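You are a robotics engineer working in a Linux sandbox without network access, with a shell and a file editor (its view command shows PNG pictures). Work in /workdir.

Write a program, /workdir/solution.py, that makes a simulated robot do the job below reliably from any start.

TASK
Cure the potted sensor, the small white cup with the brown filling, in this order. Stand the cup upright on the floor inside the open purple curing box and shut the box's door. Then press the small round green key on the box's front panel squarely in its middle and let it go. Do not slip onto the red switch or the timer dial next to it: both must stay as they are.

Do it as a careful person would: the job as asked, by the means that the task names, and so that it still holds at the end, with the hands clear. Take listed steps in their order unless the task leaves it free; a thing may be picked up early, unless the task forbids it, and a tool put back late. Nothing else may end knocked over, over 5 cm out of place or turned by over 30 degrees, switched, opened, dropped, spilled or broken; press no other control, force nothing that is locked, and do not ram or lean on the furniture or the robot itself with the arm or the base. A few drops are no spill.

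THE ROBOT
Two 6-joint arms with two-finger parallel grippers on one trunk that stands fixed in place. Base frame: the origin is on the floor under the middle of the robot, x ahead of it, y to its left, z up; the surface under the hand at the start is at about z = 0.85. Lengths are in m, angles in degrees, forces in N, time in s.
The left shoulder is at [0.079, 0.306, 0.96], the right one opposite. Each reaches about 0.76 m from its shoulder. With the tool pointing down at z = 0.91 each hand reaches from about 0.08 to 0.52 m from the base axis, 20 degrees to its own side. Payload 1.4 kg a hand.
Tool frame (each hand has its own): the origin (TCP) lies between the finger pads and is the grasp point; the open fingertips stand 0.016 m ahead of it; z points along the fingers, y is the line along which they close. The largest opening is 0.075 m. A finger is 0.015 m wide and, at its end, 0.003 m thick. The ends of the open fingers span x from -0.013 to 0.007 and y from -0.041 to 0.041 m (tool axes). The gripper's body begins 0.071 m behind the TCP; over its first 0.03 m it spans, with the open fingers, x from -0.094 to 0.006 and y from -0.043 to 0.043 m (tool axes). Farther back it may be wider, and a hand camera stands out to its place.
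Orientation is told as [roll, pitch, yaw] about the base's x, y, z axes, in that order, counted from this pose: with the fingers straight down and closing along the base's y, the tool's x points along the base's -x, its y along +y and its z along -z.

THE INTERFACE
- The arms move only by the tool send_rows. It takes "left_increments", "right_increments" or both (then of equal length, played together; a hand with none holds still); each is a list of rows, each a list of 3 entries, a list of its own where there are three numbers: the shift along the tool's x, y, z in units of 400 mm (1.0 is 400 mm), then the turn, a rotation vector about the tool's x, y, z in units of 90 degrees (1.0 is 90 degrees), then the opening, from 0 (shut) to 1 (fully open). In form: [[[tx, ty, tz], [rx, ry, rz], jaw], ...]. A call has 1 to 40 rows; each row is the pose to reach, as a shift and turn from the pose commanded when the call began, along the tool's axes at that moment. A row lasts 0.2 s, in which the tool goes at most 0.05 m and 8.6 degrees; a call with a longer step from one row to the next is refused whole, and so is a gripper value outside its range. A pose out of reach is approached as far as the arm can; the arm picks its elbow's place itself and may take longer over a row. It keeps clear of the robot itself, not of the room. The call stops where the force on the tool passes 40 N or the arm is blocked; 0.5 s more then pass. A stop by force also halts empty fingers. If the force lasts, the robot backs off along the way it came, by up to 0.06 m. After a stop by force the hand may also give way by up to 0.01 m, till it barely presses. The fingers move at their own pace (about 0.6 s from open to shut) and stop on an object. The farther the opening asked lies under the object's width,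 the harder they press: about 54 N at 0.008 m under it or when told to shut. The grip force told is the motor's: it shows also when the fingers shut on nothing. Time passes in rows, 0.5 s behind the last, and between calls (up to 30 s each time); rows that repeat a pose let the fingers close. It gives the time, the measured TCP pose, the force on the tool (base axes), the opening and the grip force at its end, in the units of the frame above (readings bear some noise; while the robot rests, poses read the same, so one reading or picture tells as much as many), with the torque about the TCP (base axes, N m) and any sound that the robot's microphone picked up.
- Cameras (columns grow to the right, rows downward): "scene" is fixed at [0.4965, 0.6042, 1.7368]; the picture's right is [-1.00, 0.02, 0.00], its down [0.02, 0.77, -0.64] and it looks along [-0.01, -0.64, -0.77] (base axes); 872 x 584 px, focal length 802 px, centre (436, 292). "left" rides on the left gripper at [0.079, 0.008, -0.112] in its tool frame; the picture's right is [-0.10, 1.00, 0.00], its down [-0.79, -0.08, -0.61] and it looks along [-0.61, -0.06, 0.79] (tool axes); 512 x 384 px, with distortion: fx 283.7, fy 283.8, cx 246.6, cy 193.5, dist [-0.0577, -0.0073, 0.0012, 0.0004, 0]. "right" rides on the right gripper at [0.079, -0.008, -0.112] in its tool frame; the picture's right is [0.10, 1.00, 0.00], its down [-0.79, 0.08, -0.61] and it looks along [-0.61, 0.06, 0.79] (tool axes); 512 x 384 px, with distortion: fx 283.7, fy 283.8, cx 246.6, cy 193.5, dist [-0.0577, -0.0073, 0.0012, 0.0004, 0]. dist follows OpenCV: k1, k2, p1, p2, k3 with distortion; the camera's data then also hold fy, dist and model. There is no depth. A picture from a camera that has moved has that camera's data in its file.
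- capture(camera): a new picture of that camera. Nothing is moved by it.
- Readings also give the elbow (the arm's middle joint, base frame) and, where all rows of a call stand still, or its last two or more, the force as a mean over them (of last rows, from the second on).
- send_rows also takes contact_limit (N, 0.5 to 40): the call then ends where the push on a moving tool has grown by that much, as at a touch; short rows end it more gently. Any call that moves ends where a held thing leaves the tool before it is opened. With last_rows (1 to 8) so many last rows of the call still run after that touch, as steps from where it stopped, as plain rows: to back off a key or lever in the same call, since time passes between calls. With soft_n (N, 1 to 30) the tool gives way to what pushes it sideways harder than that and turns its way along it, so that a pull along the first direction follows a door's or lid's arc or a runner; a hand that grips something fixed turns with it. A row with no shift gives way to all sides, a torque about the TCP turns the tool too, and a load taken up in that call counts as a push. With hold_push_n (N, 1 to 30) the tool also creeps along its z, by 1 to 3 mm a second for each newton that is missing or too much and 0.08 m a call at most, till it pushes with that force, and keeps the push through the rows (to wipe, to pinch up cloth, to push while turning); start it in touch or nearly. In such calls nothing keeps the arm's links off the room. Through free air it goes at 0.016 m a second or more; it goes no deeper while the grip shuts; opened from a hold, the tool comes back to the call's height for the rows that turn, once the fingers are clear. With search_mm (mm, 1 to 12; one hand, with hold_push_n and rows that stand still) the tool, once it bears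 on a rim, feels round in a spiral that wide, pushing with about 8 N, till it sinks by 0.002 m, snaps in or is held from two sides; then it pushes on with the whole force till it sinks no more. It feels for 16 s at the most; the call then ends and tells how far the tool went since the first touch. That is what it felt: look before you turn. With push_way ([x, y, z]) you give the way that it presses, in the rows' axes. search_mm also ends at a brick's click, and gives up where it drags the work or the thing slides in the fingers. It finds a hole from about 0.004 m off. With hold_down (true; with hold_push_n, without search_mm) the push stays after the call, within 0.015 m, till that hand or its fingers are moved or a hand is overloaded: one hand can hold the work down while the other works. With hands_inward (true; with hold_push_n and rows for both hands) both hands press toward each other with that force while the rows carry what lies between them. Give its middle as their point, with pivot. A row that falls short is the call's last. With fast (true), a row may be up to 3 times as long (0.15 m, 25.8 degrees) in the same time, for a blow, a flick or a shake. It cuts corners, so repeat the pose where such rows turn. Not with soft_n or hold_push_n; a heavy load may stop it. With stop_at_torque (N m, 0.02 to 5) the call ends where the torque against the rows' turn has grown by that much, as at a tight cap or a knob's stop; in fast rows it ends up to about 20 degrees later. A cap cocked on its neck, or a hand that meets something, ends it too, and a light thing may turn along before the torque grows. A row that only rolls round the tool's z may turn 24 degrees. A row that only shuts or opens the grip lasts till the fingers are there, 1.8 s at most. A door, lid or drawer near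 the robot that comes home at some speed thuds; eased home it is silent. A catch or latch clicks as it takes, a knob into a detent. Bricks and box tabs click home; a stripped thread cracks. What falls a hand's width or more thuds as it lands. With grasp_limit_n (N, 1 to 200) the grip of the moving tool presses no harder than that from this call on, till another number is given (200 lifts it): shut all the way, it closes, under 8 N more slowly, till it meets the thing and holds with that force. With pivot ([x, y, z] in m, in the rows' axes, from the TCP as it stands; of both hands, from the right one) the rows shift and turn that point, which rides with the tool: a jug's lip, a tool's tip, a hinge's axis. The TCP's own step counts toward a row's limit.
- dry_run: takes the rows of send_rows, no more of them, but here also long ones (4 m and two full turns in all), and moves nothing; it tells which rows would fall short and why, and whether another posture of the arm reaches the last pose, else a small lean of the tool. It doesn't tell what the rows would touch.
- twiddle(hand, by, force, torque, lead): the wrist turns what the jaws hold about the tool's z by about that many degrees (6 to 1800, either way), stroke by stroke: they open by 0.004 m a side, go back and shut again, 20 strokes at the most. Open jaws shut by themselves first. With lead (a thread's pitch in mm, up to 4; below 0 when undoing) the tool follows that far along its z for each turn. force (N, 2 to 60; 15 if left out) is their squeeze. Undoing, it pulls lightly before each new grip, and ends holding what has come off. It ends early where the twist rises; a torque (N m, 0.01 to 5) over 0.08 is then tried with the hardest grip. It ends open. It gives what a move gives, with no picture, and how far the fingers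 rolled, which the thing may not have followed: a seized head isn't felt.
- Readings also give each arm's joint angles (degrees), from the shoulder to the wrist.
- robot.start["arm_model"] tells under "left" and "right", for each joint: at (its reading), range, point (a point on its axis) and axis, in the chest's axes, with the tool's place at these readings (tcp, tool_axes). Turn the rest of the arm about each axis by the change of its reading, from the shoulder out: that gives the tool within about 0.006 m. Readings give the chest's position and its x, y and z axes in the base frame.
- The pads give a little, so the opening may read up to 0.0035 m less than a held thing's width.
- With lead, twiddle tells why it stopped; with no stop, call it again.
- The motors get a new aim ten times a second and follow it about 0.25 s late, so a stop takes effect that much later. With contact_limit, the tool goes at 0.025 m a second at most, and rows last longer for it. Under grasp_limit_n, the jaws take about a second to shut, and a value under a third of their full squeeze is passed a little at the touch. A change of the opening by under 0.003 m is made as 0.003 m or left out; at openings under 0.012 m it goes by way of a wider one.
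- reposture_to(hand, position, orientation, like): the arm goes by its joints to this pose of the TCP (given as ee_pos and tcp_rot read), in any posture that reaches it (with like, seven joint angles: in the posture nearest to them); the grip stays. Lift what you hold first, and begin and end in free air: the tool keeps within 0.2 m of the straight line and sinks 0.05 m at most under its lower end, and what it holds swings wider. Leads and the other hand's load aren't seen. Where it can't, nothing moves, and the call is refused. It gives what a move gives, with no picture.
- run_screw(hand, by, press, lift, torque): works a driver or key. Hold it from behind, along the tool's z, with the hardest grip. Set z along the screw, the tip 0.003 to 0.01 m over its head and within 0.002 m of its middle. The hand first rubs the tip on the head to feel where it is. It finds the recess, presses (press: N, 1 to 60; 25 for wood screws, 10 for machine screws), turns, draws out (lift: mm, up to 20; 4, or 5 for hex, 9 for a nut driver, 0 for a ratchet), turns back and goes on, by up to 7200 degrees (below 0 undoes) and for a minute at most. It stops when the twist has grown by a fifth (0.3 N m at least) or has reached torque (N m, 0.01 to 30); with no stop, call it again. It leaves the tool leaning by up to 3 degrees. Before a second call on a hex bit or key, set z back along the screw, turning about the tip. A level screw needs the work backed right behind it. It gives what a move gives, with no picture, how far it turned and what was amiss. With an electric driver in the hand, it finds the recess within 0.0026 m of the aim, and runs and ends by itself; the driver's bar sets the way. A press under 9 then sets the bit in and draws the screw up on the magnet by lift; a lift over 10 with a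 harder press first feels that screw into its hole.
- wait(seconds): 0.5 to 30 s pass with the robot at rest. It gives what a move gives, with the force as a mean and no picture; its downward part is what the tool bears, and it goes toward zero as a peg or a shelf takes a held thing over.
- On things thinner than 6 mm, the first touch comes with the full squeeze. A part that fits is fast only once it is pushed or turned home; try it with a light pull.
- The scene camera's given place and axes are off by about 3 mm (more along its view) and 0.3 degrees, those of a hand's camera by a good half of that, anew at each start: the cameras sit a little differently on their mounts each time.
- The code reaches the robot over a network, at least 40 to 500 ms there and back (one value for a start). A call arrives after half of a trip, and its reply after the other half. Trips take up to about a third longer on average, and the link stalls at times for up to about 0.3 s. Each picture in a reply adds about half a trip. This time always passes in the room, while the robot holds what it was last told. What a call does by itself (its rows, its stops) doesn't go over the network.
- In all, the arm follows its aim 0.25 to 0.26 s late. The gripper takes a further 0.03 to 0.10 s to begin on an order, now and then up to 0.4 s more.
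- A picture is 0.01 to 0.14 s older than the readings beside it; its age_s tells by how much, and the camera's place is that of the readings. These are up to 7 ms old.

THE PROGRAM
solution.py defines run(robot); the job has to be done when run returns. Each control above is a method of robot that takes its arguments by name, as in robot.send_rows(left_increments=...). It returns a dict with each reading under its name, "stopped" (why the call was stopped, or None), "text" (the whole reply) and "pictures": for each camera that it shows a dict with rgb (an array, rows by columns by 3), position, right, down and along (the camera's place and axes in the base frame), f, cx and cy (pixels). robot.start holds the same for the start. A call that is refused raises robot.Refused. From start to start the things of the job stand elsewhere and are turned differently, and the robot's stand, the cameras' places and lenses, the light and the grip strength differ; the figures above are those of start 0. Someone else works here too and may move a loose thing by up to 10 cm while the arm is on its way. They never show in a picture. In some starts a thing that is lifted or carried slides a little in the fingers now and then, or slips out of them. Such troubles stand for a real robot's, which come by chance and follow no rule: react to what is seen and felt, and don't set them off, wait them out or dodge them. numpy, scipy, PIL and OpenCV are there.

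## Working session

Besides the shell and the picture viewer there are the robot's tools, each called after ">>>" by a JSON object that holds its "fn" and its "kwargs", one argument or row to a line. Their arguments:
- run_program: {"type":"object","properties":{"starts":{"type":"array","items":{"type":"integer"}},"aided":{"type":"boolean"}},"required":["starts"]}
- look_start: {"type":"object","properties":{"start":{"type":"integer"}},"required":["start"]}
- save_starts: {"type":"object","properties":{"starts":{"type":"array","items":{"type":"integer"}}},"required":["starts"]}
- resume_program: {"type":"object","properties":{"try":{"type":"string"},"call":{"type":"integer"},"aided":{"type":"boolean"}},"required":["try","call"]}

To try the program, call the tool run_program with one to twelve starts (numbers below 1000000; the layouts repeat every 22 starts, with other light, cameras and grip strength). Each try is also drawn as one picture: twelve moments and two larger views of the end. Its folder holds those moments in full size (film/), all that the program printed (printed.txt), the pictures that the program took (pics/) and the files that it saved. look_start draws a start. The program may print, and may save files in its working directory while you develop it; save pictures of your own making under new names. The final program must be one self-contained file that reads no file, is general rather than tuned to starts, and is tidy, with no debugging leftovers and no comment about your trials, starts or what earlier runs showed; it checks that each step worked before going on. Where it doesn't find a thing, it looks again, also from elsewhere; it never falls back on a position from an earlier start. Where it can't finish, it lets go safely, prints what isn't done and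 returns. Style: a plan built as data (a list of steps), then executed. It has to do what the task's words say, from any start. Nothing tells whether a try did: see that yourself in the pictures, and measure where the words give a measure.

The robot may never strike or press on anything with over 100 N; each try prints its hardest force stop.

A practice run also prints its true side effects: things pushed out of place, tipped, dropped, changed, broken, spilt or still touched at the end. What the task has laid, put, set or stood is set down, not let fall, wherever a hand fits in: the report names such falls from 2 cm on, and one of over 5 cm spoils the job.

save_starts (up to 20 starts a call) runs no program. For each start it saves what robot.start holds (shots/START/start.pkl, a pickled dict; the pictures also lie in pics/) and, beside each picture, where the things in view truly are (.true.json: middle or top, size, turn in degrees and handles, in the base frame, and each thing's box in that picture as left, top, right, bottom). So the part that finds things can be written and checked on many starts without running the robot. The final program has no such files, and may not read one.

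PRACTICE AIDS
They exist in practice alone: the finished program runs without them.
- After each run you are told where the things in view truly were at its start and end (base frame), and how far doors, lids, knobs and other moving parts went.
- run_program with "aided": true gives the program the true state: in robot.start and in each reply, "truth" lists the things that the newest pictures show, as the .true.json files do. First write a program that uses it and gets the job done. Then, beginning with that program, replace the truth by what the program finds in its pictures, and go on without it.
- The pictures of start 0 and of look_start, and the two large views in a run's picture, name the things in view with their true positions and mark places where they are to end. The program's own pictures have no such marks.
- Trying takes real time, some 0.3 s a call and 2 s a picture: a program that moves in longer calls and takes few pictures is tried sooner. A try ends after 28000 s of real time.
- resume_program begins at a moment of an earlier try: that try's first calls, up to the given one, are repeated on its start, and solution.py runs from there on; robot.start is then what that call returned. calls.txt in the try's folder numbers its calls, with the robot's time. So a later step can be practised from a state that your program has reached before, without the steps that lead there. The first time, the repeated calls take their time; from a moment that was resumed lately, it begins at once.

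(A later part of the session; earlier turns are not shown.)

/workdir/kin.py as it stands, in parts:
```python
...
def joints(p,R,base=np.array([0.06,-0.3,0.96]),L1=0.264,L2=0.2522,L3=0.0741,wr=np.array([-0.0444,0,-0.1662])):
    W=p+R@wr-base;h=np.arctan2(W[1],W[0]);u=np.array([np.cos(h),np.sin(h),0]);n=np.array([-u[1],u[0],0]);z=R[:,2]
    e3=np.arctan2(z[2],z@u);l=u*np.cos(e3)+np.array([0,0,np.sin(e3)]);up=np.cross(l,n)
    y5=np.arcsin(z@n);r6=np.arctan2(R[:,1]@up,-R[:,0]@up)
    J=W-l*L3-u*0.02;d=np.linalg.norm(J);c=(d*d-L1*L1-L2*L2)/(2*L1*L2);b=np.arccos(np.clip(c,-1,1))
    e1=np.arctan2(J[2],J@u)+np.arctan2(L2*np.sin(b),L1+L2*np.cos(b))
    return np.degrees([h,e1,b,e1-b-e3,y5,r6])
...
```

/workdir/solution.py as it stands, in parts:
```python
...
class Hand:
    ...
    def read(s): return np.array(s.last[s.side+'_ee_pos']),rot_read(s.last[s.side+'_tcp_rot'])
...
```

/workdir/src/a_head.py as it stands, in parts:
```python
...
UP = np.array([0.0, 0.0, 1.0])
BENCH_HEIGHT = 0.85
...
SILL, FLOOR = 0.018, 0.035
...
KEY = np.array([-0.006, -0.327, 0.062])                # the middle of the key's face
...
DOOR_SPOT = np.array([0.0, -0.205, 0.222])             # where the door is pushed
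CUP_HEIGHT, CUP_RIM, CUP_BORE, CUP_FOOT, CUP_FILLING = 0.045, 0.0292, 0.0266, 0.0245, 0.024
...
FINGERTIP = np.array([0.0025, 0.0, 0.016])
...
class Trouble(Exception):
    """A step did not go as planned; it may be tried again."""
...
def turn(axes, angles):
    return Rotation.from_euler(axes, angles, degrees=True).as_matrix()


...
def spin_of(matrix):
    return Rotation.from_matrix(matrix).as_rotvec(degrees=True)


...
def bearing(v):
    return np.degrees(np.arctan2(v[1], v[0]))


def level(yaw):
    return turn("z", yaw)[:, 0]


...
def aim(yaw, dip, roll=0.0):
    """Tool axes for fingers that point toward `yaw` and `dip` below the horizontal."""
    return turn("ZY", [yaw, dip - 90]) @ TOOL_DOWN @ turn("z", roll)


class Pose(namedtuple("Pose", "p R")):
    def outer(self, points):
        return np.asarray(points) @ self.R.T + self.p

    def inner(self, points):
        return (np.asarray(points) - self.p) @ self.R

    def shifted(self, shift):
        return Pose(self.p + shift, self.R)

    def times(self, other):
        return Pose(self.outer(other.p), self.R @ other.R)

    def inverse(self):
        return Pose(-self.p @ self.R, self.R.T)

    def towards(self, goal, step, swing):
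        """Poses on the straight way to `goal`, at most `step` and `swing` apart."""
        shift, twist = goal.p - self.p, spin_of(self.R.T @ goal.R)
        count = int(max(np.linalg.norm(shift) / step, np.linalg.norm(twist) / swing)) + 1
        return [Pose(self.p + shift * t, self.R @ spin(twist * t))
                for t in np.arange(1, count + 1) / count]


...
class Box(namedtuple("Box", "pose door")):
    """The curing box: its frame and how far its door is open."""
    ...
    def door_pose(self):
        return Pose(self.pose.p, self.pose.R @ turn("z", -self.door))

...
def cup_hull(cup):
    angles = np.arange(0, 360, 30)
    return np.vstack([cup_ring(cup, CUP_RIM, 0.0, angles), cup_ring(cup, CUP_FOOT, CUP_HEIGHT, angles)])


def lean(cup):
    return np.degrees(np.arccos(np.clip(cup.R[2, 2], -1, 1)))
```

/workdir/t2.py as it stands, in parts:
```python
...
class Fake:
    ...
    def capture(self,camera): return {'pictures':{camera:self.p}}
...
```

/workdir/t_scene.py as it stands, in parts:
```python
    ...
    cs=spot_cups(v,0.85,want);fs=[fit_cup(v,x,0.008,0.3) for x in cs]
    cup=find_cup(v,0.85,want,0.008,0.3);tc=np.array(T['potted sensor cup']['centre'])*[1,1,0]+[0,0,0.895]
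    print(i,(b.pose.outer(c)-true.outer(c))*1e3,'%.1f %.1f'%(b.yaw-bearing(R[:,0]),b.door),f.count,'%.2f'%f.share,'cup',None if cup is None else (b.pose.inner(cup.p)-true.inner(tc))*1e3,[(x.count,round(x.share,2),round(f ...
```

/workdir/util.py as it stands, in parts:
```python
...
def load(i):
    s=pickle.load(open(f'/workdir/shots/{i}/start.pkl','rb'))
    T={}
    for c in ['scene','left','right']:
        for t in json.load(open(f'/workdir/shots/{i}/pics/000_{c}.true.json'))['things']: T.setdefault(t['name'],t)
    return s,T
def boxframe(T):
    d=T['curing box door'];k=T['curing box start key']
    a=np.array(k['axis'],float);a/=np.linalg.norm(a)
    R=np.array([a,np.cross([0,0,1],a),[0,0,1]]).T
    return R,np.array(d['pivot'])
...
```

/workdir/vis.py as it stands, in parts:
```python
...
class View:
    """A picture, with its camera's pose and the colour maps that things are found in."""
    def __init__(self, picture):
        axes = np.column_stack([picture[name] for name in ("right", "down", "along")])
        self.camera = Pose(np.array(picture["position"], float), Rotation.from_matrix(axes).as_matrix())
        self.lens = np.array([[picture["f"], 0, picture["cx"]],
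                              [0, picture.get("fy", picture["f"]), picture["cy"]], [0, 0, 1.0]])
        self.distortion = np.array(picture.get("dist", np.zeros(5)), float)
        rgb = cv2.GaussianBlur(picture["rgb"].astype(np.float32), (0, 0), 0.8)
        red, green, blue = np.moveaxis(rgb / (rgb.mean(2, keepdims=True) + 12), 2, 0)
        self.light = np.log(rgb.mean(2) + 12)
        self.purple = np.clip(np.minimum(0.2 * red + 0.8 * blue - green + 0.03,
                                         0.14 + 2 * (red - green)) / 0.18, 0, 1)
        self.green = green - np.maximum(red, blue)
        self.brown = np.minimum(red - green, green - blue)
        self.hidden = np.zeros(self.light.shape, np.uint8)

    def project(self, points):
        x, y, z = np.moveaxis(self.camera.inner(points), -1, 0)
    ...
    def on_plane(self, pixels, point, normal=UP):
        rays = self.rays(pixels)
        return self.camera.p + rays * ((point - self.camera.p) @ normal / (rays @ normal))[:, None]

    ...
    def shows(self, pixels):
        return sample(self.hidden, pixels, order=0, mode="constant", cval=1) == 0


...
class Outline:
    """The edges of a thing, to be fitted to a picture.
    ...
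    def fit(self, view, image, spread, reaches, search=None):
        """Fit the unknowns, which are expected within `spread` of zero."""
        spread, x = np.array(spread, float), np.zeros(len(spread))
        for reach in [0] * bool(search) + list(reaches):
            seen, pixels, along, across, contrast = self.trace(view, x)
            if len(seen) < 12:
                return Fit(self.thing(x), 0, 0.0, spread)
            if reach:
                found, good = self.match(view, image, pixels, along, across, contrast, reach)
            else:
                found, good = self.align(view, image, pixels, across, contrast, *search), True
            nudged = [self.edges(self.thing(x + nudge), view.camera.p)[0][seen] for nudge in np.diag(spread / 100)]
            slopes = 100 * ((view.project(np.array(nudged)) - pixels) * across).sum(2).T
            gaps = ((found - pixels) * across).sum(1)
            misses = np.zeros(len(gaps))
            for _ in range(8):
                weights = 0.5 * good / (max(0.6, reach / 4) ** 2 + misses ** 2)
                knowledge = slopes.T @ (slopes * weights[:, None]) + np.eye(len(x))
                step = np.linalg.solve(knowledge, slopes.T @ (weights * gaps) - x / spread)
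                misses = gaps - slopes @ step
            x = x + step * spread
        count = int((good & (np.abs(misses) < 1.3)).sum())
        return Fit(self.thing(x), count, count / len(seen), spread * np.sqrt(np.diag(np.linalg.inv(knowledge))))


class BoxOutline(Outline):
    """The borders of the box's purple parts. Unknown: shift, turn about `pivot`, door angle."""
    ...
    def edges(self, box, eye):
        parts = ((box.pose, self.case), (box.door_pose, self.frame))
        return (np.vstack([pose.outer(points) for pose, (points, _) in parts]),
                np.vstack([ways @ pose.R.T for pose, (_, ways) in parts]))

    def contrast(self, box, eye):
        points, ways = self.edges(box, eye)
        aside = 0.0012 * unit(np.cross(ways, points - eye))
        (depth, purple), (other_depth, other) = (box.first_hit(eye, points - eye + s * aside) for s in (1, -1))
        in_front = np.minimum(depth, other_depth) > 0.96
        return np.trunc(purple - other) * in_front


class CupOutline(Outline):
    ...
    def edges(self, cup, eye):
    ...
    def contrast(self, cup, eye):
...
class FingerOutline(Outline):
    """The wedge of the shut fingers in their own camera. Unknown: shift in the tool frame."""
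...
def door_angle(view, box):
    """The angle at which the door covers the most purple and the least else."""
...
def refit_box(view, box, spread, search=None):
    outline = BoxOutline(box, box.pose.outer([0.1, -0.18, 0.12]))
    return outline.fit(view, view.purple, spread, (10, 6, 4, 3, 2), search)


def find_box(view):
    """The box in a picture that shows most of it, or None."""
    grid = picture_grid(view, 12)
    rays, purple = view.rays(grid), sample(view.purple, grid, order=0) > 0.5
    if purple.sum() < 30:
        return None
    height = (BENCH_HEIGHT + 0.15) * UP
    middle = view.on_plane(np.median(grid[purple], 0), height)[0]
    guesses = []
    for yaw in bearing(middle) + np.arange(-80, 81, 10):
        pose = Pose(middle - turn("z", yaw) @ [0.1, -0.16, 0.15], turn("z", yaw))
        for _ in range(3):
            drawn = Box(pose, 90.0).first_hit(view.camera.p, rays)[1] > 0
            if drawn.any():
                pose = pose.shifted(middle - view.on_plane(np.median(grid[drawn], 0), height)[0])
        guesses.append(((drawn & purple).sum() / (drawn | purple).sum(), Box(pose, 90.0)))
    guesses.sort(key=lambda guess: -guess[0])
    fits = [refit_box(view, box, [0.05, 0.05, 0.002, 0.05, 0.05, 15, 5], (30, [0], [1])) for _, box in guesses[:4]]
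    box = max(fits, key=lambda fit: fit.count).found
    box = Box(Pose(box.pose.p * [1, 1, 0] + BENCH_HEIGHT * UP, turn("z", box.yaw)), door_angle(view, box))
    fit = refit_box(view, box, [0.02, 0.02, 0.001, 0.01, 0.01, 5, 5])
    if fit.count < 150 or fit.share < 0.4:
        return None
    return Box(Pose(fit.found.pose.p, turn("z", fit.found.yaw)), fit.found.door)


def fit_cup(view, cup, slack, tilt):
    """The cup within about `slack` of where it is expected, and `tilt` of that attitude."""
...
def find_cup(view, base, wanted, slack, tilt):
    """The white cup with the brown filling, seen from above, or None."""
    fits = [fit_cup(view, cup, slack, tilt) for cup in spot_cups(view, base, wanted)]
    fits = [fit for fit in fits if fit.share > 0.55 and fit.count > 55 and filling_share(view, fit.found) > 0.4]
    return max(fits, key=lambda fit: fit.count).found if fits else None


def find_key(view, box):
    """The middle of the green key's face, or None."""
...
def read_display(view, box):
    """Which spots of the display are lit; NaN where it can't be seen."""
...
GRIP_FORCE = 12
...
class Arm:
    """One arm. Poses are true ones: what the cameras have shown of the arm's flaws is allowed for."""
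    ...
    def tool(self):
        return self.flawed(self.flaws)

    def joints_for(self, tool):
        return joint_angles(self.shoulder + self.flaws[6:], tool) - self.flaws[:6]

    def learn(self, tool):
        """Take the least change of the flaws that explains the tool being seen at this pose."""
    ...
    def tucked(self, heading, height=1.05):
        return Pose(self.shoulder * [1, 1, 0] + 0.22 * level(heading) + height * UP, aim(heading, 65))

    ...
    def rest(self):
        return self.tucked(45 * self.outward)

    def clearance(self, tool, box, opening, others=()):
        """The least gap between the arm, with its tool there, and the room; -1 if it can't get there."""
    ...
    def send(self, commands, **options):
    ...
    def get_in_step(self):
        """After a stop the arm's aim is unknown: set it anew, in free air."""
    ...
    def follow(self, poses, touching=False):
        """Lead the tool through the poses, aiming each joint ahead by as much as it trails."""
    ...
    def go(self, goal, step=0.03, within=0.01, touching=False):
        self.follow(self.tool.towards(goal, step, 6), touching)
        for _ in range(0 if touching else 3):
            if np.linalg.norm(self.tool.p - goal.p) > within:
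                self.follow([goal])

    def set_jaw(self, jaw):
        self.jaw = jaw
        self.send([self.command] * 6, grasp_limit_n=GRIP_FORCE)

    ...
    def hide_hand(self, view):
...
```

View /workdir/v/a.png

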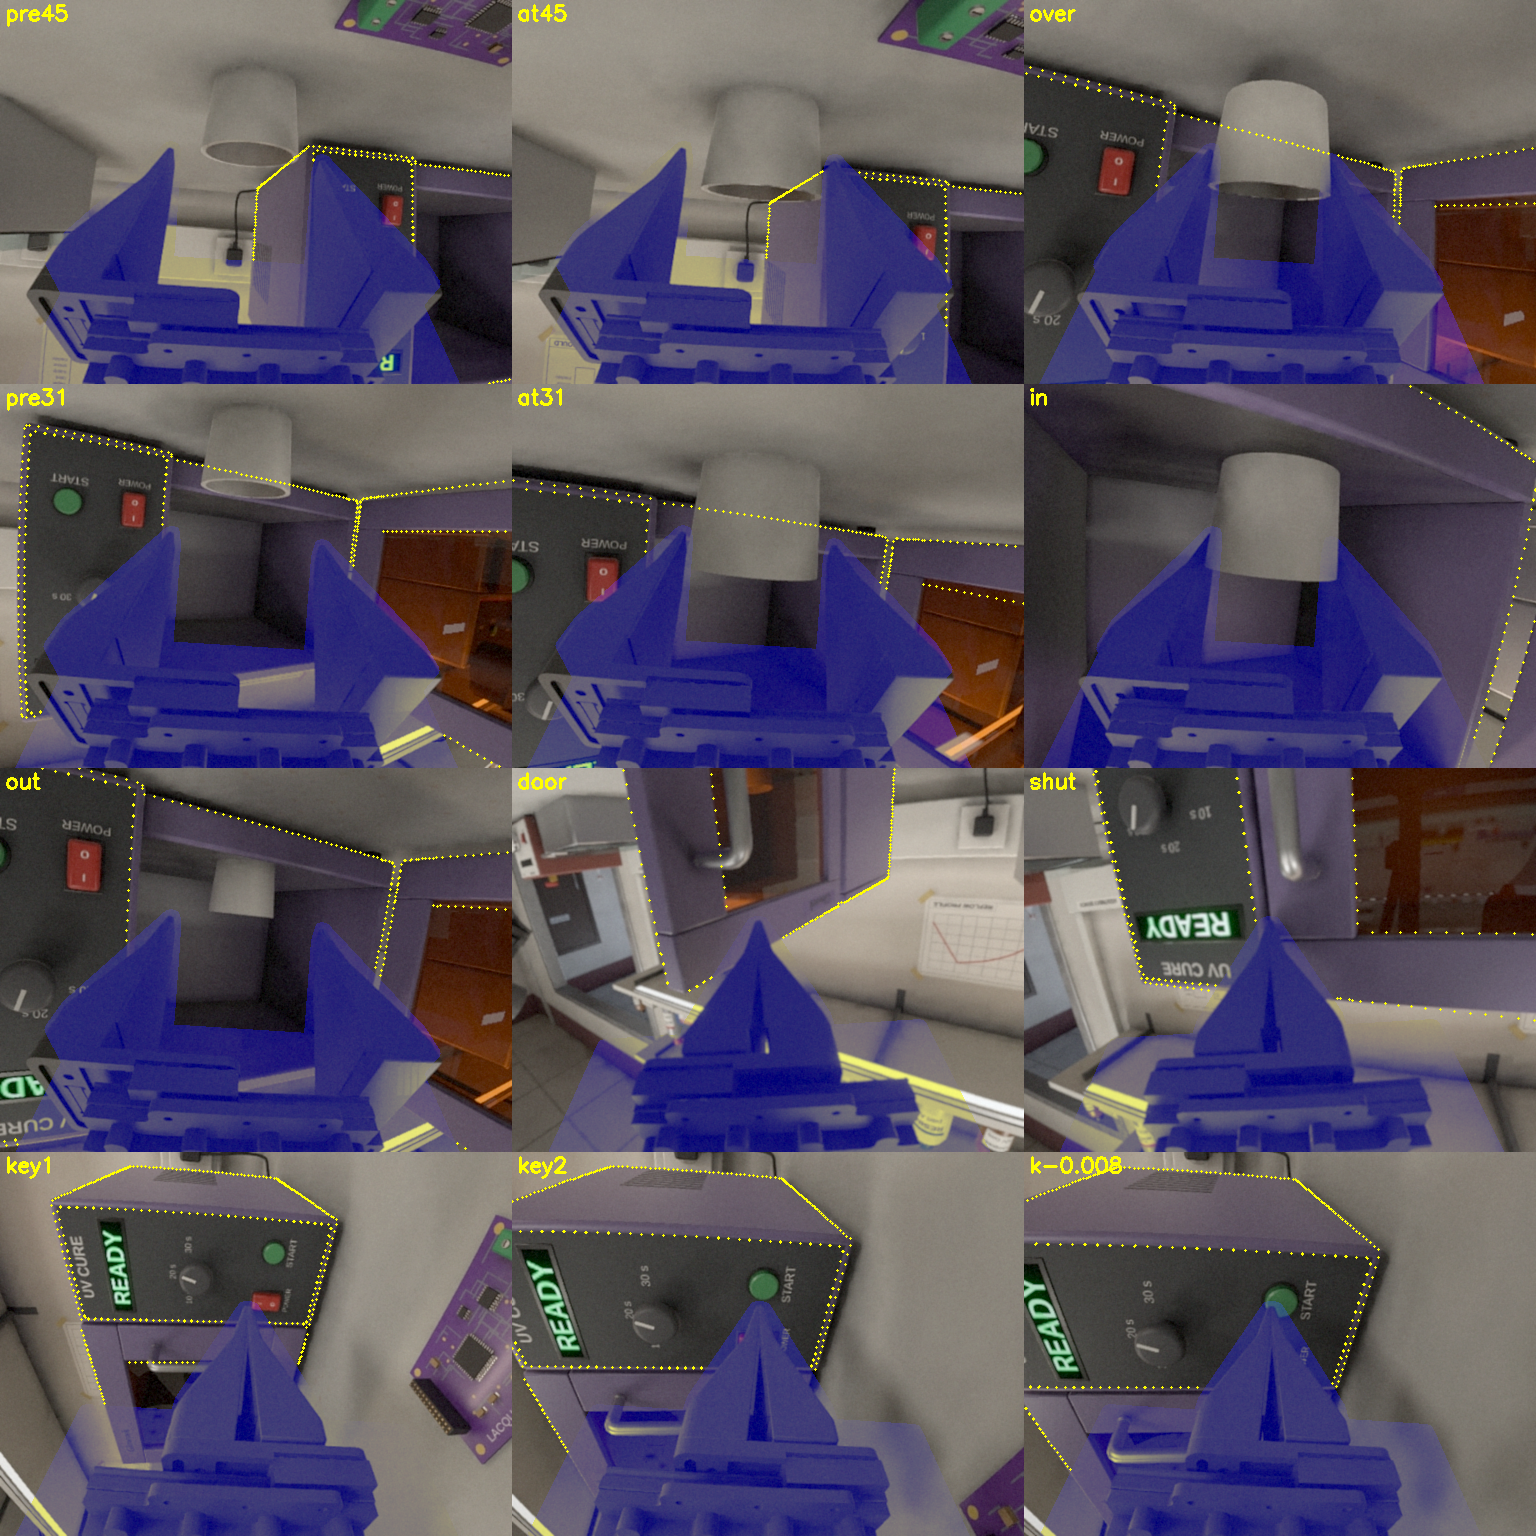

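```bash
cd /workdir && cat > src/d_job.py <<'E'
# --------------------------------------------------------------------------------------- job

GRIP_DEPTH = 0.007                                     # of the tool under the cup's rim
STEEP, FLAT = 45.0, 32.0                               # dips of the fingers: to fetch, and to load
LANE = -0.088                                          # x of the free strip of bench along the box
CARRY, HOVER = 0.026, 0.011                            # of the cup's foot over bench and box floor
DEEP_ENOUGH = 0.054                                    # least x of the cup's middle in the box
OPEN = 0.075

Loading = namedtuple("Loading", "arm x y yaw dip")


class Job:
    def __init__(self, robot):
        self.robot = robot
        self.arms = [Arm(robot, "right"), Arm(robot, "left")]
        self.box = self.cup = self.loading = None
        self.latched = self.started = False

    # Looking

    def scene(self):
        return View(self.robot.capture(camera="scene")["pictures"]["scene"])

    def outlooks(self):
        """Pictures of the bench from more and more places."""
        yield self.scene()
        for arm in self.arms:
            self.travel(arm, arm.rest)
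        yield self.scene()
        for arm in self.arms:
            for heading in (25, -10, -35):
                self.travel(arm, arm.tucked(heading * arm.outward, 1.17))
                view = arm.view()
                arm.hide_hand(view)
                yield view
            self.travel(arm, arm.tucked(70 * arm.outward))
            yield self.scene()

    def look(self, arm, wide=False):
        """A picture from the hand; the box in it tells where the hand truly is."""
        view = arm.view()
        arm.hide_hand(view)
        outline = BoxOutline(self.box, arm.tool.p)
        if wide:
            fit = outline.fit(view, view.purple, [0.012] * 3 + [4] * 3 + [2], (8, 5, 3, 2, 2),
                              (55, [-5, 0, 5], [0.94, 1, 1.06]))
        else:
            fit = outline.fit(view, view.purple, [0.003] * 3 + [0.8] * 3 + [0.7], (6, 4, 3, 2, 2), (14, [0], [1]))
        view.placed = fit.count > (110 if wide else 50) and fit.share > 0.5
        if view.placed:
            correction = self.box.pose.times(fit.found.pose.inverse())
            arm.learn(correction.times(arm.tool))
            view.camera = correction.times(view.camera)
        return view

    def take_bearings(self, arm):
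        """Measure an arm against the whole front of the box."""
        for back, height in ((-0.15, 0.13), (-0.19, 0.17)):
            spot = self.box.pose.outer([back, -0.22, height])
            self.travel(arm, self.clearest(arm, [Pose(spot, aim(arm.heading(spot) + swing, 42))
                                                 for swing in (0, -10, 10, -20, 20)]))
            if self.look(arm, wide=True).placed and self.look(arm).placed:
                return
        raise Trouble(f"the {arm.side} camera does not find the box")

    def on_bench(self, point):
        x, y, _ = self.box.pose.inner(point)
        return -0.3 < x < 0.25 and -0.8 < y < 0.2 and (x < 0 or y < -0.36)

    def in_box(self, cup):
        x, y, z = self.box.pose.inner(cup.p)
        return x > SILL and -0.25 < y < 0 and z > CUP_HEIGHT + FLOOR / 2

    def search_cup(self):
        for view in self.outlooks():
            reach = np.linalg.norm(view.camera.p - self.box.pose.p)
            slack, tilt = (0.008, 0.3) if view.camera.p[2] > 1.45 else (0.06 * reach, 3)
            cup = find_cup(view, BENCH_HEIGHT, self.on_bench, slack, tilt)
            if cup:
                return Pose(view.on_plane(view.project(cup.p), (BENCH_HEIGHT + CUP_HEIGHT) * UP)[0], np.eye(3))
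        raise Trouble("the cup is not to be seen")

    def sight_cup(self, arm, yaw):
        """Look into the cup from above; tells whether it is still about where it was."""
        self.travel(arm, Pose(self.cup.p - 0.075 * level(yaw) + 0.095 * UP, aim(yaw, 60)))
        cup = find_cup(self.look(arm), BENCH_HEIGHT, self.on_bench, 0.02, 2)
        if cup is None:
            self.cup = None
            raise Trouble("the cup is not where it was")
        moved, self.cup = np.linalg.norm(cup.p - self.cup.p), cup
        return moved < 0.035

    def see_cup(self, view, cup, slack, tilt):
        fit = fit_cup(view, cup, slack, tilt)
        return fit.found if fit.share > 0.55 and fit.count > 25 else None

    # Moving

    def cup_blocks(self):
        if self.cup is None:
            return []
        hull = self.box.pose.inner(cup_hull(self.cup))
        return [(hull.min(0), hull.max(0))]

    def clearest(self, arm, poses, opening=OPEN, enough=0.03):
        """Of the poses, the first with enough room round the arm, else the one with the most."""
        room = [min(arm.clearance(pose, self.box, opening), enough) for pose in poses]
        if max(room) < 0.004:
            raise Trouble(f"the {arm.side} arm can't get there")
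        return poses[int(np.argmax(room))]

    def room_along(self, arm, poses, opening, others=()):
        way = [step for start, end in zip(poses, poses[1:]) for step in start.towards(end, 0.02, 6)]
        return min(arm.clearance(pose, self.box, opening, others) for pose in way)

    def travel(self, arm, goal, within=0.01):
        """Move the empty hand to a pose, straight or round what stands in the way."""
        start, opening = arm.tool, arm.jaw * OPEN
        ways = [[]]
        if self.box:
            cups = self.cup_blocks()
            leave, come = ([[], [pose.shifted(-0.07 * pose.R[:, 2])], [pose.shifted(0.08 * UP)],
                            [arm.tucked(arm.heading(pose.p))]] for pose in (start, goal))
            ways = sorted((a + b for a in leave for b in come), key=lambda way: np.linalg.norm(
                np.diff([pose.p for pose in [start, *way, goal]], axis=0), axis=1).sum())
            wanted = min(0.03, *(0.8 * arm.clearance(pose, self.box, opening, cups) for pose in (start, goal)))
            room = []
            for way in ways:
                room.append(self.room_along(arm, [start, *way, goal], opening, cups))
                if room[-1] >= max(wanted, -0.01):
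                    break
            if max(room) < min(0.002, wanted) or max(room) < -0.01:
                raise Trouble(f"there is no free way for the {arm.side} arm")
            ways = [ways[int(np.argmax(room))]]
        for pose in ways[0]:
            arm.go(pose)
        arm.go(goal, within=within)

    def rest_others(self, busy=None):
        for arm in self.arms:
            if arm is not busy and np.linalg.norm(arm.tool.p - arm.rest.p) > 0.03:
                self.travel(arm, arm.rest)

    # Handling the cup

    def grasp(self, arm, axes):
        """Close in on the cup with the tool at this attitude, grip it and lift it a little."""
        arm.set_jaw(1.0)
        for wide in (True, False, False):
            grip = Pose(self.cup.p - GRIP_DEPTH * UP, axes)
            self.travel(arm, grip.shifted(-0.06 * axes[:, 2]), within=0.003)
            before = arm.tool
            view = self.look(arm)
            self.cup = self.see_cup(view, self.cup, 0.018 if wide else 0.008, 2)
            if self.cup is None:
                raise Trouble("the cup is not in front of the hand")
            grip = Pose(self.cup.p - GRIP_DEPTH * UP, axes)
            if np.linalg.norm(arm.tool.inner(grip.p)[:2]) < 0.005 and before:
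                break
        arm.go(grip, step=0.012, within=0.003)
        arm.set_jaw(0.0)
        arm.held = arm.tool.inverse().times(self.cup)
        self.check_grip(arm)

    def check_grip(self, arm):
        if not 0.05 < arm.opening < 0.066:
            raise Trouble("the cup is not in the hand")

    def watch_cup(self, arm):
        """See how the cup sits in the fingers now."""
        self.check_grip(arm)
        view = self.look(arm)
        view.hidden[:] = 0
        held, arm.held = arm.held, None
        arm.hide_hand(view)
        cup = self.see_cup(view, arm.tool.times(held), 0.006, 5)
        arm.held = arm.tool.inverse().times(cup) if cup else held

    def holding(self, arm, spot, axes):
        """The tool's pose that has the held cup's foot over a spot, its lowest point at that height."""
        cup = Pose(np.zeros(3), axes).times(arm.held)
        foot = cup.outer([0, 0, -CUP_HEIGHT])
        return Pose(spot - [foot[0], foot[1], cup_hull(cup)[:, 2].min()], axes)

    def carry(self, arm, x, y, z, axes, step=0.02, within=0.004):
        arm.go(self.holding(arm, self.box.pose.outer([x, y, z]), axes), step, within)
        self.check_grip(arm)

    def set_down(self, arm, x, y, z, axes):
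        arm.go(self.holding(arm, self.box.pose.outer([x, y, z - 0.003]), axes), 0.004, touching=True)
        self.cup = Pose(self.box.pose.outer([x, y, z + CUP_HEIGHT]), np.eye(3))
        arm.held = None
        arm.set_jaw(1.0)

    def loading_way(self, loading):
        """The tool's poses from the bench into the box, and out again with open fingers."""
        arm, x, y, yaw, dip = loading
        axes, height = aim(yaw, dip), CUP_HEIGHT - GRIP_DEPTH
        start, end = (Pose(self.box.pose.outer([depth, y, FLOOR + HOVER + height]), axes) for depth in (LANE, x))
        down = end.shifted(-HOVER * UP)
        back = down.shifted(-0.035 * axes[:, 2])
        return [start, end], [down, back, back.shifted(-0.1 * self.box.pose.R[:, 0])]

    def plan_loading(self, arms, dips):
        """The arm, place and attitude that leave the widest margins, to the box and to its doorway."""
        def margin(loading, whole):
            inward, outward = self.loading_way(loading)
            arm, depth = loading.arm, 0.7 * (loading.x - DEEP_ENOUGH)
            stretch = (arm.joints_for(inward[1])[2] - 10) / 1000
            if whole:
                return min(depth, stretch, self.room_along(arm, inward, 0.06), self.room_along(arm, outward, OPEN))
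            return min(depth, stretch) if stretch < 0.006 else min(
                depth, stretch, arm.clearance(inward[1], self.box, 0.06), arm.clearance(outward[0], self.box, OPEN))

        options = [Loading(arm, x, y, arm.heading(self.box.pose.outer([x, y, 0])) + swing, dip)
                   for arm, x, y, swing, dip in product(arms, np.arange(0.06, 0.085, 0.004),
                                                        np.arange(-0.19, -0.125, 0.01), range(-15, 16, 5), dips)]
        options = sorted(options, key=lambda loading: -margin(loading, False))[:30]
        best = max(options, key=lambda loading: margin(loading, True))
        if margin(best, True) < 0.002:
            raise Trouble("no arm can carry the cup into the box")
        return best

    def plan_fetch(self):
        """The arm and yaw that leave the most room at the cup."""
        options = [(arm, arm.heading(self.cup.p) + swing)
                   for arm in self.arms for swing in (0, 10, -10, 20, -20, 30, -30, 45, -45, 60, -60)]
        room = [min(arm.clearance(Pose(self.cup.p - GRIP_DEPTH * UP, aim(yaw, STEEP)), self.box, OPEN), 0.02)
                for arm, yaw in options]
        if max(room) < 0.005:
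            raise Trouble("the cup stands where no hand fits round it")
        return options[int(np.argmax(room))]

    # The steps

    def survey(self):
        for arm in self.arms:
            arm.jaw = 0.0
            arm.send([arm.command] * 3, grasp_limit_n=GRIP_FORCE)
            arm.go(arm.tool.shifted(0.1 * UP))
        self.box = next(filter(None, map(find_box, self.outlooks())), None)
        if self.box:
            self.rest_others()
            for arm in self.arms:
                arm.get_in_step()
            self.box = find_box(self.scene()) or self.box
            self.loading = self.plan_loading(self.arms, [FLAT - 4])

    def box_found(self):
        return self.box is not None

    def fetch_cup(self):
        self.cup = self.cup or self.search_cup()
        arm, yaw = self.plan_fetch()
        self.rest_others(arm)
        arm.set_jaw(1.0)
        self.take_bearings(arm)
        while not self.sight_cup(arm, yaw):
            arm, yaw = self.plan_fetch()
        arm, yaw = self.plan_fetch()
        axes = aim(yaw, STEEP)
        self.grasp(arm, axes)
        x, y, z = self.box.pose.inner(self.cup.p) - CUP_HEIGHT * UP
        self.carry(arm, x, y, z + CARRY, axes, 0.01)
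        self.watch_cup(arm)
        self.carry(arm, LANE, np.clip(y, -0.42, -0.05), z + CARRY, axes)
        y = self.loading.y
        axes = aim(arm.heading(self.box.pose.outer([LANE, y, 0])) * 0.6 + self.box.yaw * 0.4, STEEP)
        self.carry(arm, LANE, y, CARRY, axes)
        self.watch_cup(arm)
        self.set_down(arm, LANE, y, 0.0, axes)
        arm.go(arm.tool.shifted(-0.07 * axes[:, 2]), 0.015)
        self.cup = self.see_cup(self.look(arm), self.cup, 0.012, 3)

    def cup_at_door(self):
        return (self.cup is not None and lean(self.cup) < 15
                and np.linalg.norm(self.box.pose.inner(self.cup.p)[:2] - [LANE, self.loading.y]) < 0.025)

    def load_cup(self):
        arm = self.loading.arm
        self.rest_others(arm)
        if not arm.flaws.any():
            arm.set_jaw(1.0)
            self.take_bearings(arm)
        self.loading = self.plan_loading([arm], [FLAT - 4])
        _, x, y, yaw, dip = self.loading
        self.grasp(arm, aim(yaw, FLAT))
        axes = aim(yaw, dip)
        self.carry(arm, LANE, y, FLOOR + HOVER, axes, 0.012)
        self.watch_cup(arm)
        self.carry(arm, -0.02, y, FLOOR + HOVER, axes, within=0.002)
        self.watch_cup(arm)
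        self.carry(arm, x, y, FLOOR + HOVER, axes, 0.012, within=0.003)
        self.watch_cup(arm)
        self.set_down(arm, x, y, FLOOR, axes)
        for pose in self.loading_way(self.loading)[1][1:]:
            arm.go(pose, 0.012)
        self.cup = self.see_cup(self.look(arm), self.cup, 0.015, 3)

    def cup_in_box(self):
        return (self.cup is not None and self.in_box(self.cup) and lean(self.cup) < 15
                and self.box.pose.inner(self.cup.p)[0] > DEEP_ENOUGH - 0.004)

    def door_stroke(self, arm, blend):
        """The poses in which this arm's fingertips push the door as far as they can, by door angle."""
        stroke = {}
        for angle in np.r_[np.arange(self.box.door + 9, 4, -3), 3]:
            door = Box(self.box.pose, angle).door_pose
            spot, inward = door.outer(DOOR_SPOT), door.R[:, 0]
            axes = aim((1 - blend) * arm.heading(spot) + blend * (self.box.yaw - angle), 8)
            pose = Pose(spot - axes @ FINGERTIP, axes)
            if arm.clearance(pose.shifted(-0.012 * inward), Box(self.box.pose, min(angle, self.box.door)), 0.0) < 0.007:
                break
            stroke[angle] = pose
        return stroke

    def push_until_click(self, arm, pose, way, step, most, hardest):
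        arm.clicked, start = False, arm.force
        for depth in np.arange(step, most, step):
            arm.follow([pose.shifted(depth * way)], touching=True)
            if arm.clicked or (start - arm.force) @ way > hardest:
                break
        return arm.clicked

    def shut_door(self):
        for _ in range(3):
            arm, stroke = max(((arm, self.door_stroke(arm, blend)) for blend in (0.4, 0.55, 0.25) for arm in self.arms),
                              key=lambda option: len(option[1]))
            if len(stroke) < 4:
                raise Trouble("no arm reaches the door")
            self.rest_others(arm)
            arm.set_jaw(0.0)
            poses, angle = list(stroke.values()), min(stroke)
            self.travel(arm, poses[0].shifted(-0.03 * poses[0].R[:, 2]))
            self.look(arm, wide=True)
            arm.go(poses[0], within=0.004)
            arm.clicked = False
            arm.follow(poses[1:], touching=True)
            inward = Box(self.box.pose, angle).door_pose.R[:, 0]
            if angle < 4:
                self.latched = arm.clicked or self.push_until_click(arm, poses[-1], inward, 0.003, 0.04, 30)
            arm.go(arm.tool.shifted(-0.025 * inward - 0.04 * arm.tool.R[:, 2]), 0.015)
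            self.box = Box(self.box.pose, angle)
            self.rest_others()
            self.measure_door()
            if angle < 4:
                break

    def measure_door(self):
        view = self.scene()
        fit = refit_box(view, Box(self.box.pose, door_angle(view, self.box)), [0.01] * 3 + [0.3] * 3 + [5])
        self.box = Box(self.box.pose, max(fit.found.door, 0.0))

    def door_shut(self):
        return self.box.door < (5 if self.latched else 1.5)

    def press_key(self):
        self.box = Box(self.box.pose, 0.0)
        key, inward = self.box.pose.outer(KEY), self.box.pose.R[:, 0]
        axes = aim(self.box.yaw, 8, -90)
        arm = max(self.arms, key=lambda arm: min(
            arm.clearance(Pose(key - 0.02 * inward - axes @ FINGERTIP, axes), self.box, 0.0), 0.008))

        def poised(gap):
            return Pose(key - gap * inward - axes @ FINGERTIP, axes)

        self.rest_others(arm)
        arm.set_jaw(0.0)
        self.travel(arm, poised(0.09).shifted(0.03 * UP))
        view = arm.view()
        fingers = FingerOutline(arm.tool).fit(view, view.light, [0.002] * 3, (8, 5, 3, 2, 2))
        if fingers.share > 0.6:
            arm.lens_shift = arm.lens_shift - fingers.found
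        if not self.look(arm, wide=True).placed:
            raise Trouble("the panel is not to be seen")
        arm.go(poised(0.04), within=0.004)
        view = self.look(arm)
        key, display = find_key(view, self.box), read_display(view, self.box)
        if key is None:
            raise Trouble("the green key is not to be seen")
        for gap in (0.02, 0.009, 0.007, 0.005):
            arm.go(poised(gap), 0.008, within=0.001)
            view = self.look(arm)
            aside = np.linalg.norm(np.cross(arm.tool.outer(FINGERTIP) - key, inward))
            if gap < 0.01 and view.placed and aside < 0.0015:
                break
        if aside > 0.004 or not view.placed:
            raise Trouble("the fingertips are not lined up with the key")
        self.started = self.push_until_click(arm, poised(0.003), inward, 0.002, 0.03, 25)
        arm.go(poised(0.04), 0.015)
        self.started |= np.nanmean(np.abs(read_display(self.look(arm), self.box) - display)) > 0.12

    def cure_started(self):
        return self.started

    def clear_hands(self):
        self.rest_others()

    def hands_clear(self):
        return all(np.linalg.norm(arm.tool.p - arm.rest.p) < 0.05 for arm in self.arms)


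Step = namedtuple("Step", "what do done tries")

PLAN = [
    Step("find the curing box", Job.survey, Job.box_found, 1),
    Step("bring the cup in front of the box", Job.fetch_cup, Job.cup_at_door, 1),
    Step("stand the cup in the box", Job.load_cup, Job.cup_in_box, 1),
    Step("shut the door", Job.shut_door, Job.door_shut, 1),
    Step("press the start key", Job.press_key, Job.cure_started, 1),
    Step("take the hands away", Job.clear_hands, Job.hands_clear, 1),
]


def run(robot):
    job = Job(robot)
    for step in PLAN:
        step.do(job)
        if not step.done(job):
            print("Not done:", step.what)
            return
E
cat > src/z_dev.py <<'E'


# ---- development logging (not part of the program)
import pickle as _pk, traceback as _tb, time as _time
np.set_printoptions(precision=1, suppress=True, linewidth=200)
_N = [0]; _JOB = [None]; _LAST = [None]; _KEEP = []
def _log(*a):
    with open("log.txt", "a") as f: print(*a, file=f)
def _bx(p):
    j = _JOB[0]
    return (j.box.pose.inner(p) if j and j.box else p) * 1e3
_vi = View.__init__
def _view_init(self, picture):
    _vi(self, picture); self.rgb = picture["rgb"]; _N[0] += 1; self.n = _N[0]; self.k = 0; self.pic = picture
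View.__init__ = _view_init
_fit = Outline.fit
def _dfit(self, view, image, spread, reaches, search=None):
    r = _fit(self, view, image, spread, reaches, search)
    kind = type(self).__name__[:3]
    scene = view.rgb.shape[1] > 600
    if kind == "Box":
        if scene: txt = "p %s yaw %.1f door %.1f" % (r.found.pose.p * 1e3, r.found.yaw, r.found.door)
        else:
            C = self.box.pose.times(r.found.pose.inverse())
            txt = "shift %s rot %s door %.1f doubt %s" % ((C.outer(self.pivot) - self.pivot) @ self.box.pose.R * 1e3, spin_of(C.R) @ self.box.pose.R, r.found.door, r.doubt * [1e3, 1e3, 1e3, 1, 1, 1, 1])
    elif kind == "Cup": txt = "at %s moved %s lean %.1f doubt %s" % (_bx(r.found.p), (r.found.p - self.cup.p) * 1e3, lean(r.found), r.doubt * [1e3, 1e3, 1e3, 1, 1])
    else: txt = "shift %s doubt %s" % (r.found * 1e3, r.doubt * 1e3)
    if not scene or r.share > 0.6: _log("  fit", view.n, "scene" if scene else "", kind, r.count, "%.2f" % r.share, txt)
    if not scene and (kind != "Cup" or r.share > 0.4 or not hasattr(view, "cupd")):
        view.cupd = 1
        if not hasattr(view, "im"): view.im = (255 * (view.rgb / 255) ** 0.7).astype(np.uint8)
        pts = self.edges(r.found, view.camera.p)[0][self.contrast(r.found, view.camera.p) != 0]
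        px = view.project(pts); px = px[view.shows(px)]
        for u in px: cv2.circle(view.im, tuple(int(c) for c in np.rint(u)), 1, {"Box": (255, 255, 0), "Cup": (255, 0, 0), "Fin": (0, 255, 255)}[kind], -1)
        cv2.putText(view.im, str(view.n), (5, 20), 0, 0.7, (255, 255, 0), 2)
        cv2.imwrite("o%03d.jpg" % view.n, view.im[:, :, ::-1])
    return r
Outline.fit = _dfit
_av = Arm.view
def _dview(self):
    v = _av(self)
    j = _JOB[0]
    _KEEP.append(dict(n=v.n, side=self.side, pic=v.pic, read=tuple(self.read), opening=self.opening, flaws=self.flaws.copy(), lens=self.lens_shift.copy(),
                      held=self.held and tuple(self.held), box=j.box and (tuple(j.box.pose), j.box.door), cup=j.cup and tuple(j.cup), truth=_LAST[0], lead=self.lead.copy()))
    return v
Arm.view = _dview
_fo = Arm.follow
def _dfollow(self, poses, touching=False):
    try: _fo(self, poses, touching)
    finally:
        t = self.tool
        _log(" ", self.side[0], "T" if touching else "-", len(poses), "to", _bx(poses[-1].p), "err", (t.p - poses[-1].p) * 1e3, "%.1f" % np.linalg.norm(spin_of(t.R @ poses[-1].R.T)), "F", self.force, "o %.1f" % (self.opening * 1e3), "bend %.0f" % self.joints[2], "CLICK" if self.clicked else "")
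Arm.follow = _dfollow
_le = Arm.learn
def _dlearn(self, tool):
    _le(self, tool); _log("     flaws", self.flaws * ([1] * 6 + [1e3] * 3), "tool", _bx(tool.p))
Arm.learn = _dlearn
def _wrap(name):
    f = getattr(Job, name)
    def g(self, *a, **k):
        _JOB[0] = self; _log(name, "t=%.0f" % _R[0].clock)
        r = f(self, *a, **k)
        if name == "plan_loading": _log("   ->", r.arm.side, np.round(r[1:], 3).tolist())
        if name == "watch_cup" and a[0].held: _log("   held", a[0].held.p * 1e3, "lean %.1f" % lean(a[0].tool.times(a[0].held)))
        return r
    setattr(Job, name, g); return f, g
_M = dict(_wrap(n) for n in "survey fetch_cup load_cup shut_door press_key clear_hands take_bearings search_cup sight_cup grasp watch_cup set_down plan_loading push_until_click measure_door let_go recover".split() if hasattr(Job, n))
PLAN = [s._replace(do=_M.get(s.do, s.do)) for s in PLAN]
_ti = Trouble.__init__
def _dti(self, *a):
    _ti(self, *a); _log("TROUBLE", *a); print("trouble:", *a)
Trouble.__init__ = _dti
_R = [None]
class _Spy:
    def __init__(s, r): s.r = r; s.start = r.start; s.Refused = r.Refused; s.clock = 0; s.calls = 0
    def __getattr__(s, name):
        f = getattr(s.r, name)
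        def g(**k):
            s.calls += 1
            r = f(**k); s.clock = r.get("clock", s.clock)
            if r.get("heard"): _log("     heard", r["heard"], "call", s.calls)
            if name == "capture" and "truth" in r:
                T = {t["name"]: t for t in r["truth"]}; _LAST[0] = T
                c, d = T.get("potted sensor cup"), T.get("curing box door")
                if d: s.o = np.array(d["pivot"])
                if "curing box start key" in T: s.yaw = bearing(T["curing box start key"]["axis"])
                if c and hasattr(s, "o") and hasattr(s, "yaw"): _log("     TRUE cup", (np.array(c["centre"]) - s.o) @ turn("z", s.yaw) * 1e3 + [0, 0, 22.5], "tilt", c["tilt"], "door", d and d["now"])
            return r
        return g
_run = run
def run(robot):
    _R[0] = _Spy(robot); t = _time.time()
    try: _run(_R[0])
    except Exception: _log(_tb.format_exc()); print(_tb.format_exc()[-400:])
    finally:
        _pk.dump(_KEEP, open("views.pkl", "wb")); _log("END clock %.0f real %.0f calls %d" % (_R[0].clock, _time.time() - t, _R[0].calls))
E
cat > mk.sh <<'E'
cd /workdir; cat src/a_head.py src/b_vision.py src/c_arm.py src/d_job.py > vis.py
if [ "$1" = final ]; then cp vis.py solution.py; else cat vis.py src/z_dev.py > solution.py; fi
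python3 -c "import solution"
E
python3 - <<'E'
s=open('/workdir/src/b_vision.py').read()
s=s.replace("weights = 0.5 * good /","weights = 0.15 * good /")
s=s.replace("        self.hidden = np.zeros(self.light.shape, np.uint8)\n","        self.hidden = np.zeros(self.light.shape, np.uint8)\n        self.placed = False                            # whether the box in it has placed the camera\n")
s=s.replace("    return Box(Pose(fit.found.pose.p, turn(\"z\", fit.found.yaw)), fit.found.door)","    middle = fit.found.pose.outer([0.1, -0.18, 0.12])\n    middle = view.on_plane(view.project(middle), (BENCH_HEIGHT + 0.12) * UP)[0]\n    axes = turn(\"z\", fit.found.yaw)\n    return Box(Pose(middle - axes @ [0.1, -0.18, 0.12], axes), fit.found.door)")
s=s.replace("fit.share > 0.55 and fit.count > 55","fit.share > 0.65 and fit.count > 55")
open('/workdir/src/b_vision.py','w').write(s)
E
sh mk.sh
cat > t3.py <<'E'
import time
from util import *
from vis import *
np.set_printoptions(precision=3,suppress=True,linewidth=150)
for i in (13,0,5,9):
    s,T=load(i);R,o=boxframe(T)
    class Fake: start=s
    j=Job(Fake());j.box=Box(Pose(o,R),90.0);t=time.time()
    l=j.plan_loading(j.arms,[28]);a,b=j.loading_way(l)
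    print(i,l.arm.side,np.array(l[1:]),j.room_along(l.arm,a,0.06),j.room_along(l.arm,b,OPEN),l.arm.joints_for(a[1]),time.time()-t)
    print([(arm.side,bl,len(st),min(st) if st else None) for bl in (.4,.55,.25) for arm in j.arms for st in [j.door_stroke(arm,bl)]])
    print([arm.clearance(arm.rest,j.box,0) for arm in j.arms],j.arms[0].joints_for(j.arms[0].rest),j.arms[0].joints_for(j.arms[0].tucked(0,1.17)))
E
python3 t3.py
```

```text
13 right [ 0.068 -0.17   8.633 28.   ] 0.01105576999267191 0.008733512820566187 [ 26.866  23.636  18.726  34.15  -16.037   8.791] 0.5805943012237549
[('right', 0.4, 0, None), ('left', 0.4, 33, np.float64(3.0)), ('right', 0.55, 0, None), ('left', 0.55, 33, np.float64(3.0)), ('right', 0.25, 2, np.float64(96.0)), ('left', 0.25, 33, np.float64(3.0))]
[np.float64(0.07799999999999999), np.float64(0.07799999999999999)] [-45.    112.204  93.2    84.005   0.      0.   ] [  0.     97.206  50.143 112.063   0.      0.   ]
0 left [ 0.072 -0.18  -9.64  28.   ] 0.01105576999267191 0.013681242833462356 [-21.876  32.148  35.293  25.404  10.785  -5.813] 0.5605108737945557
[('right', 0.4, 0, None), ('left', 0.4, 33, np.float64(3.0)), ('right', 0.55, 0, None), ('left', 0.55, 33, np.float64(3.0)), ('right', 0.25, 0, None), ('left', 0.25, 33, np.float64(3.0))]
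[np.float64(0.07799999999999999), np.float64(0.07799999999999999)] [-45.    112.204  93.2    84.005   0.      0.   ] [  0.     97.206  50.143 112.063   0.      0.   ]
5 right [ 0.068 -0.15  15.674 28.   ] 0.011055769992671688 0.011576467119358993 [ 33.98   30.104  31.212  28.143 -16.1     8.828] 0.8111865520477295
[('right', 0.4, 0, None), ('left', 0.4, 33, np.float64(3.0)), ('right', 0.55, 0, None), ('left', 0.55, 33, np.float64(3.0)), ('right', 0.25, 1, np.float64(99.0)), ('left', 0.25, 33, np.float64(3.0))]
[np.float64(0.0779), np.float64(0.0779)] [-45.    112.197  93.171  84.026   0.      0.   ] [  0.     97.185  50.093 112.092   0.      0.   ]
9 right [  0.068  -0.15  -25.872  28.   ] 0.01105576999267191 0.008354270467677729 [ -7.4    39.26   48.295  20.239 -16.245   8.913] 0.566129207611084
[('right', 0.4, 0, None), ('left', 0.4, 0, None), ('right', 0.55, 0, None), ('left', 0.55, 0, None), ('right', 0.25, 0, None), ('left', 0.25, 0, None)]
[np.float64(0.07799999999999999), np.float64(0.07799999999999999)] [-45.    112.204  93.2    84.005   0.      0.   ] [  0.     97.206  50.143 112.063   0.      0.   ]
```

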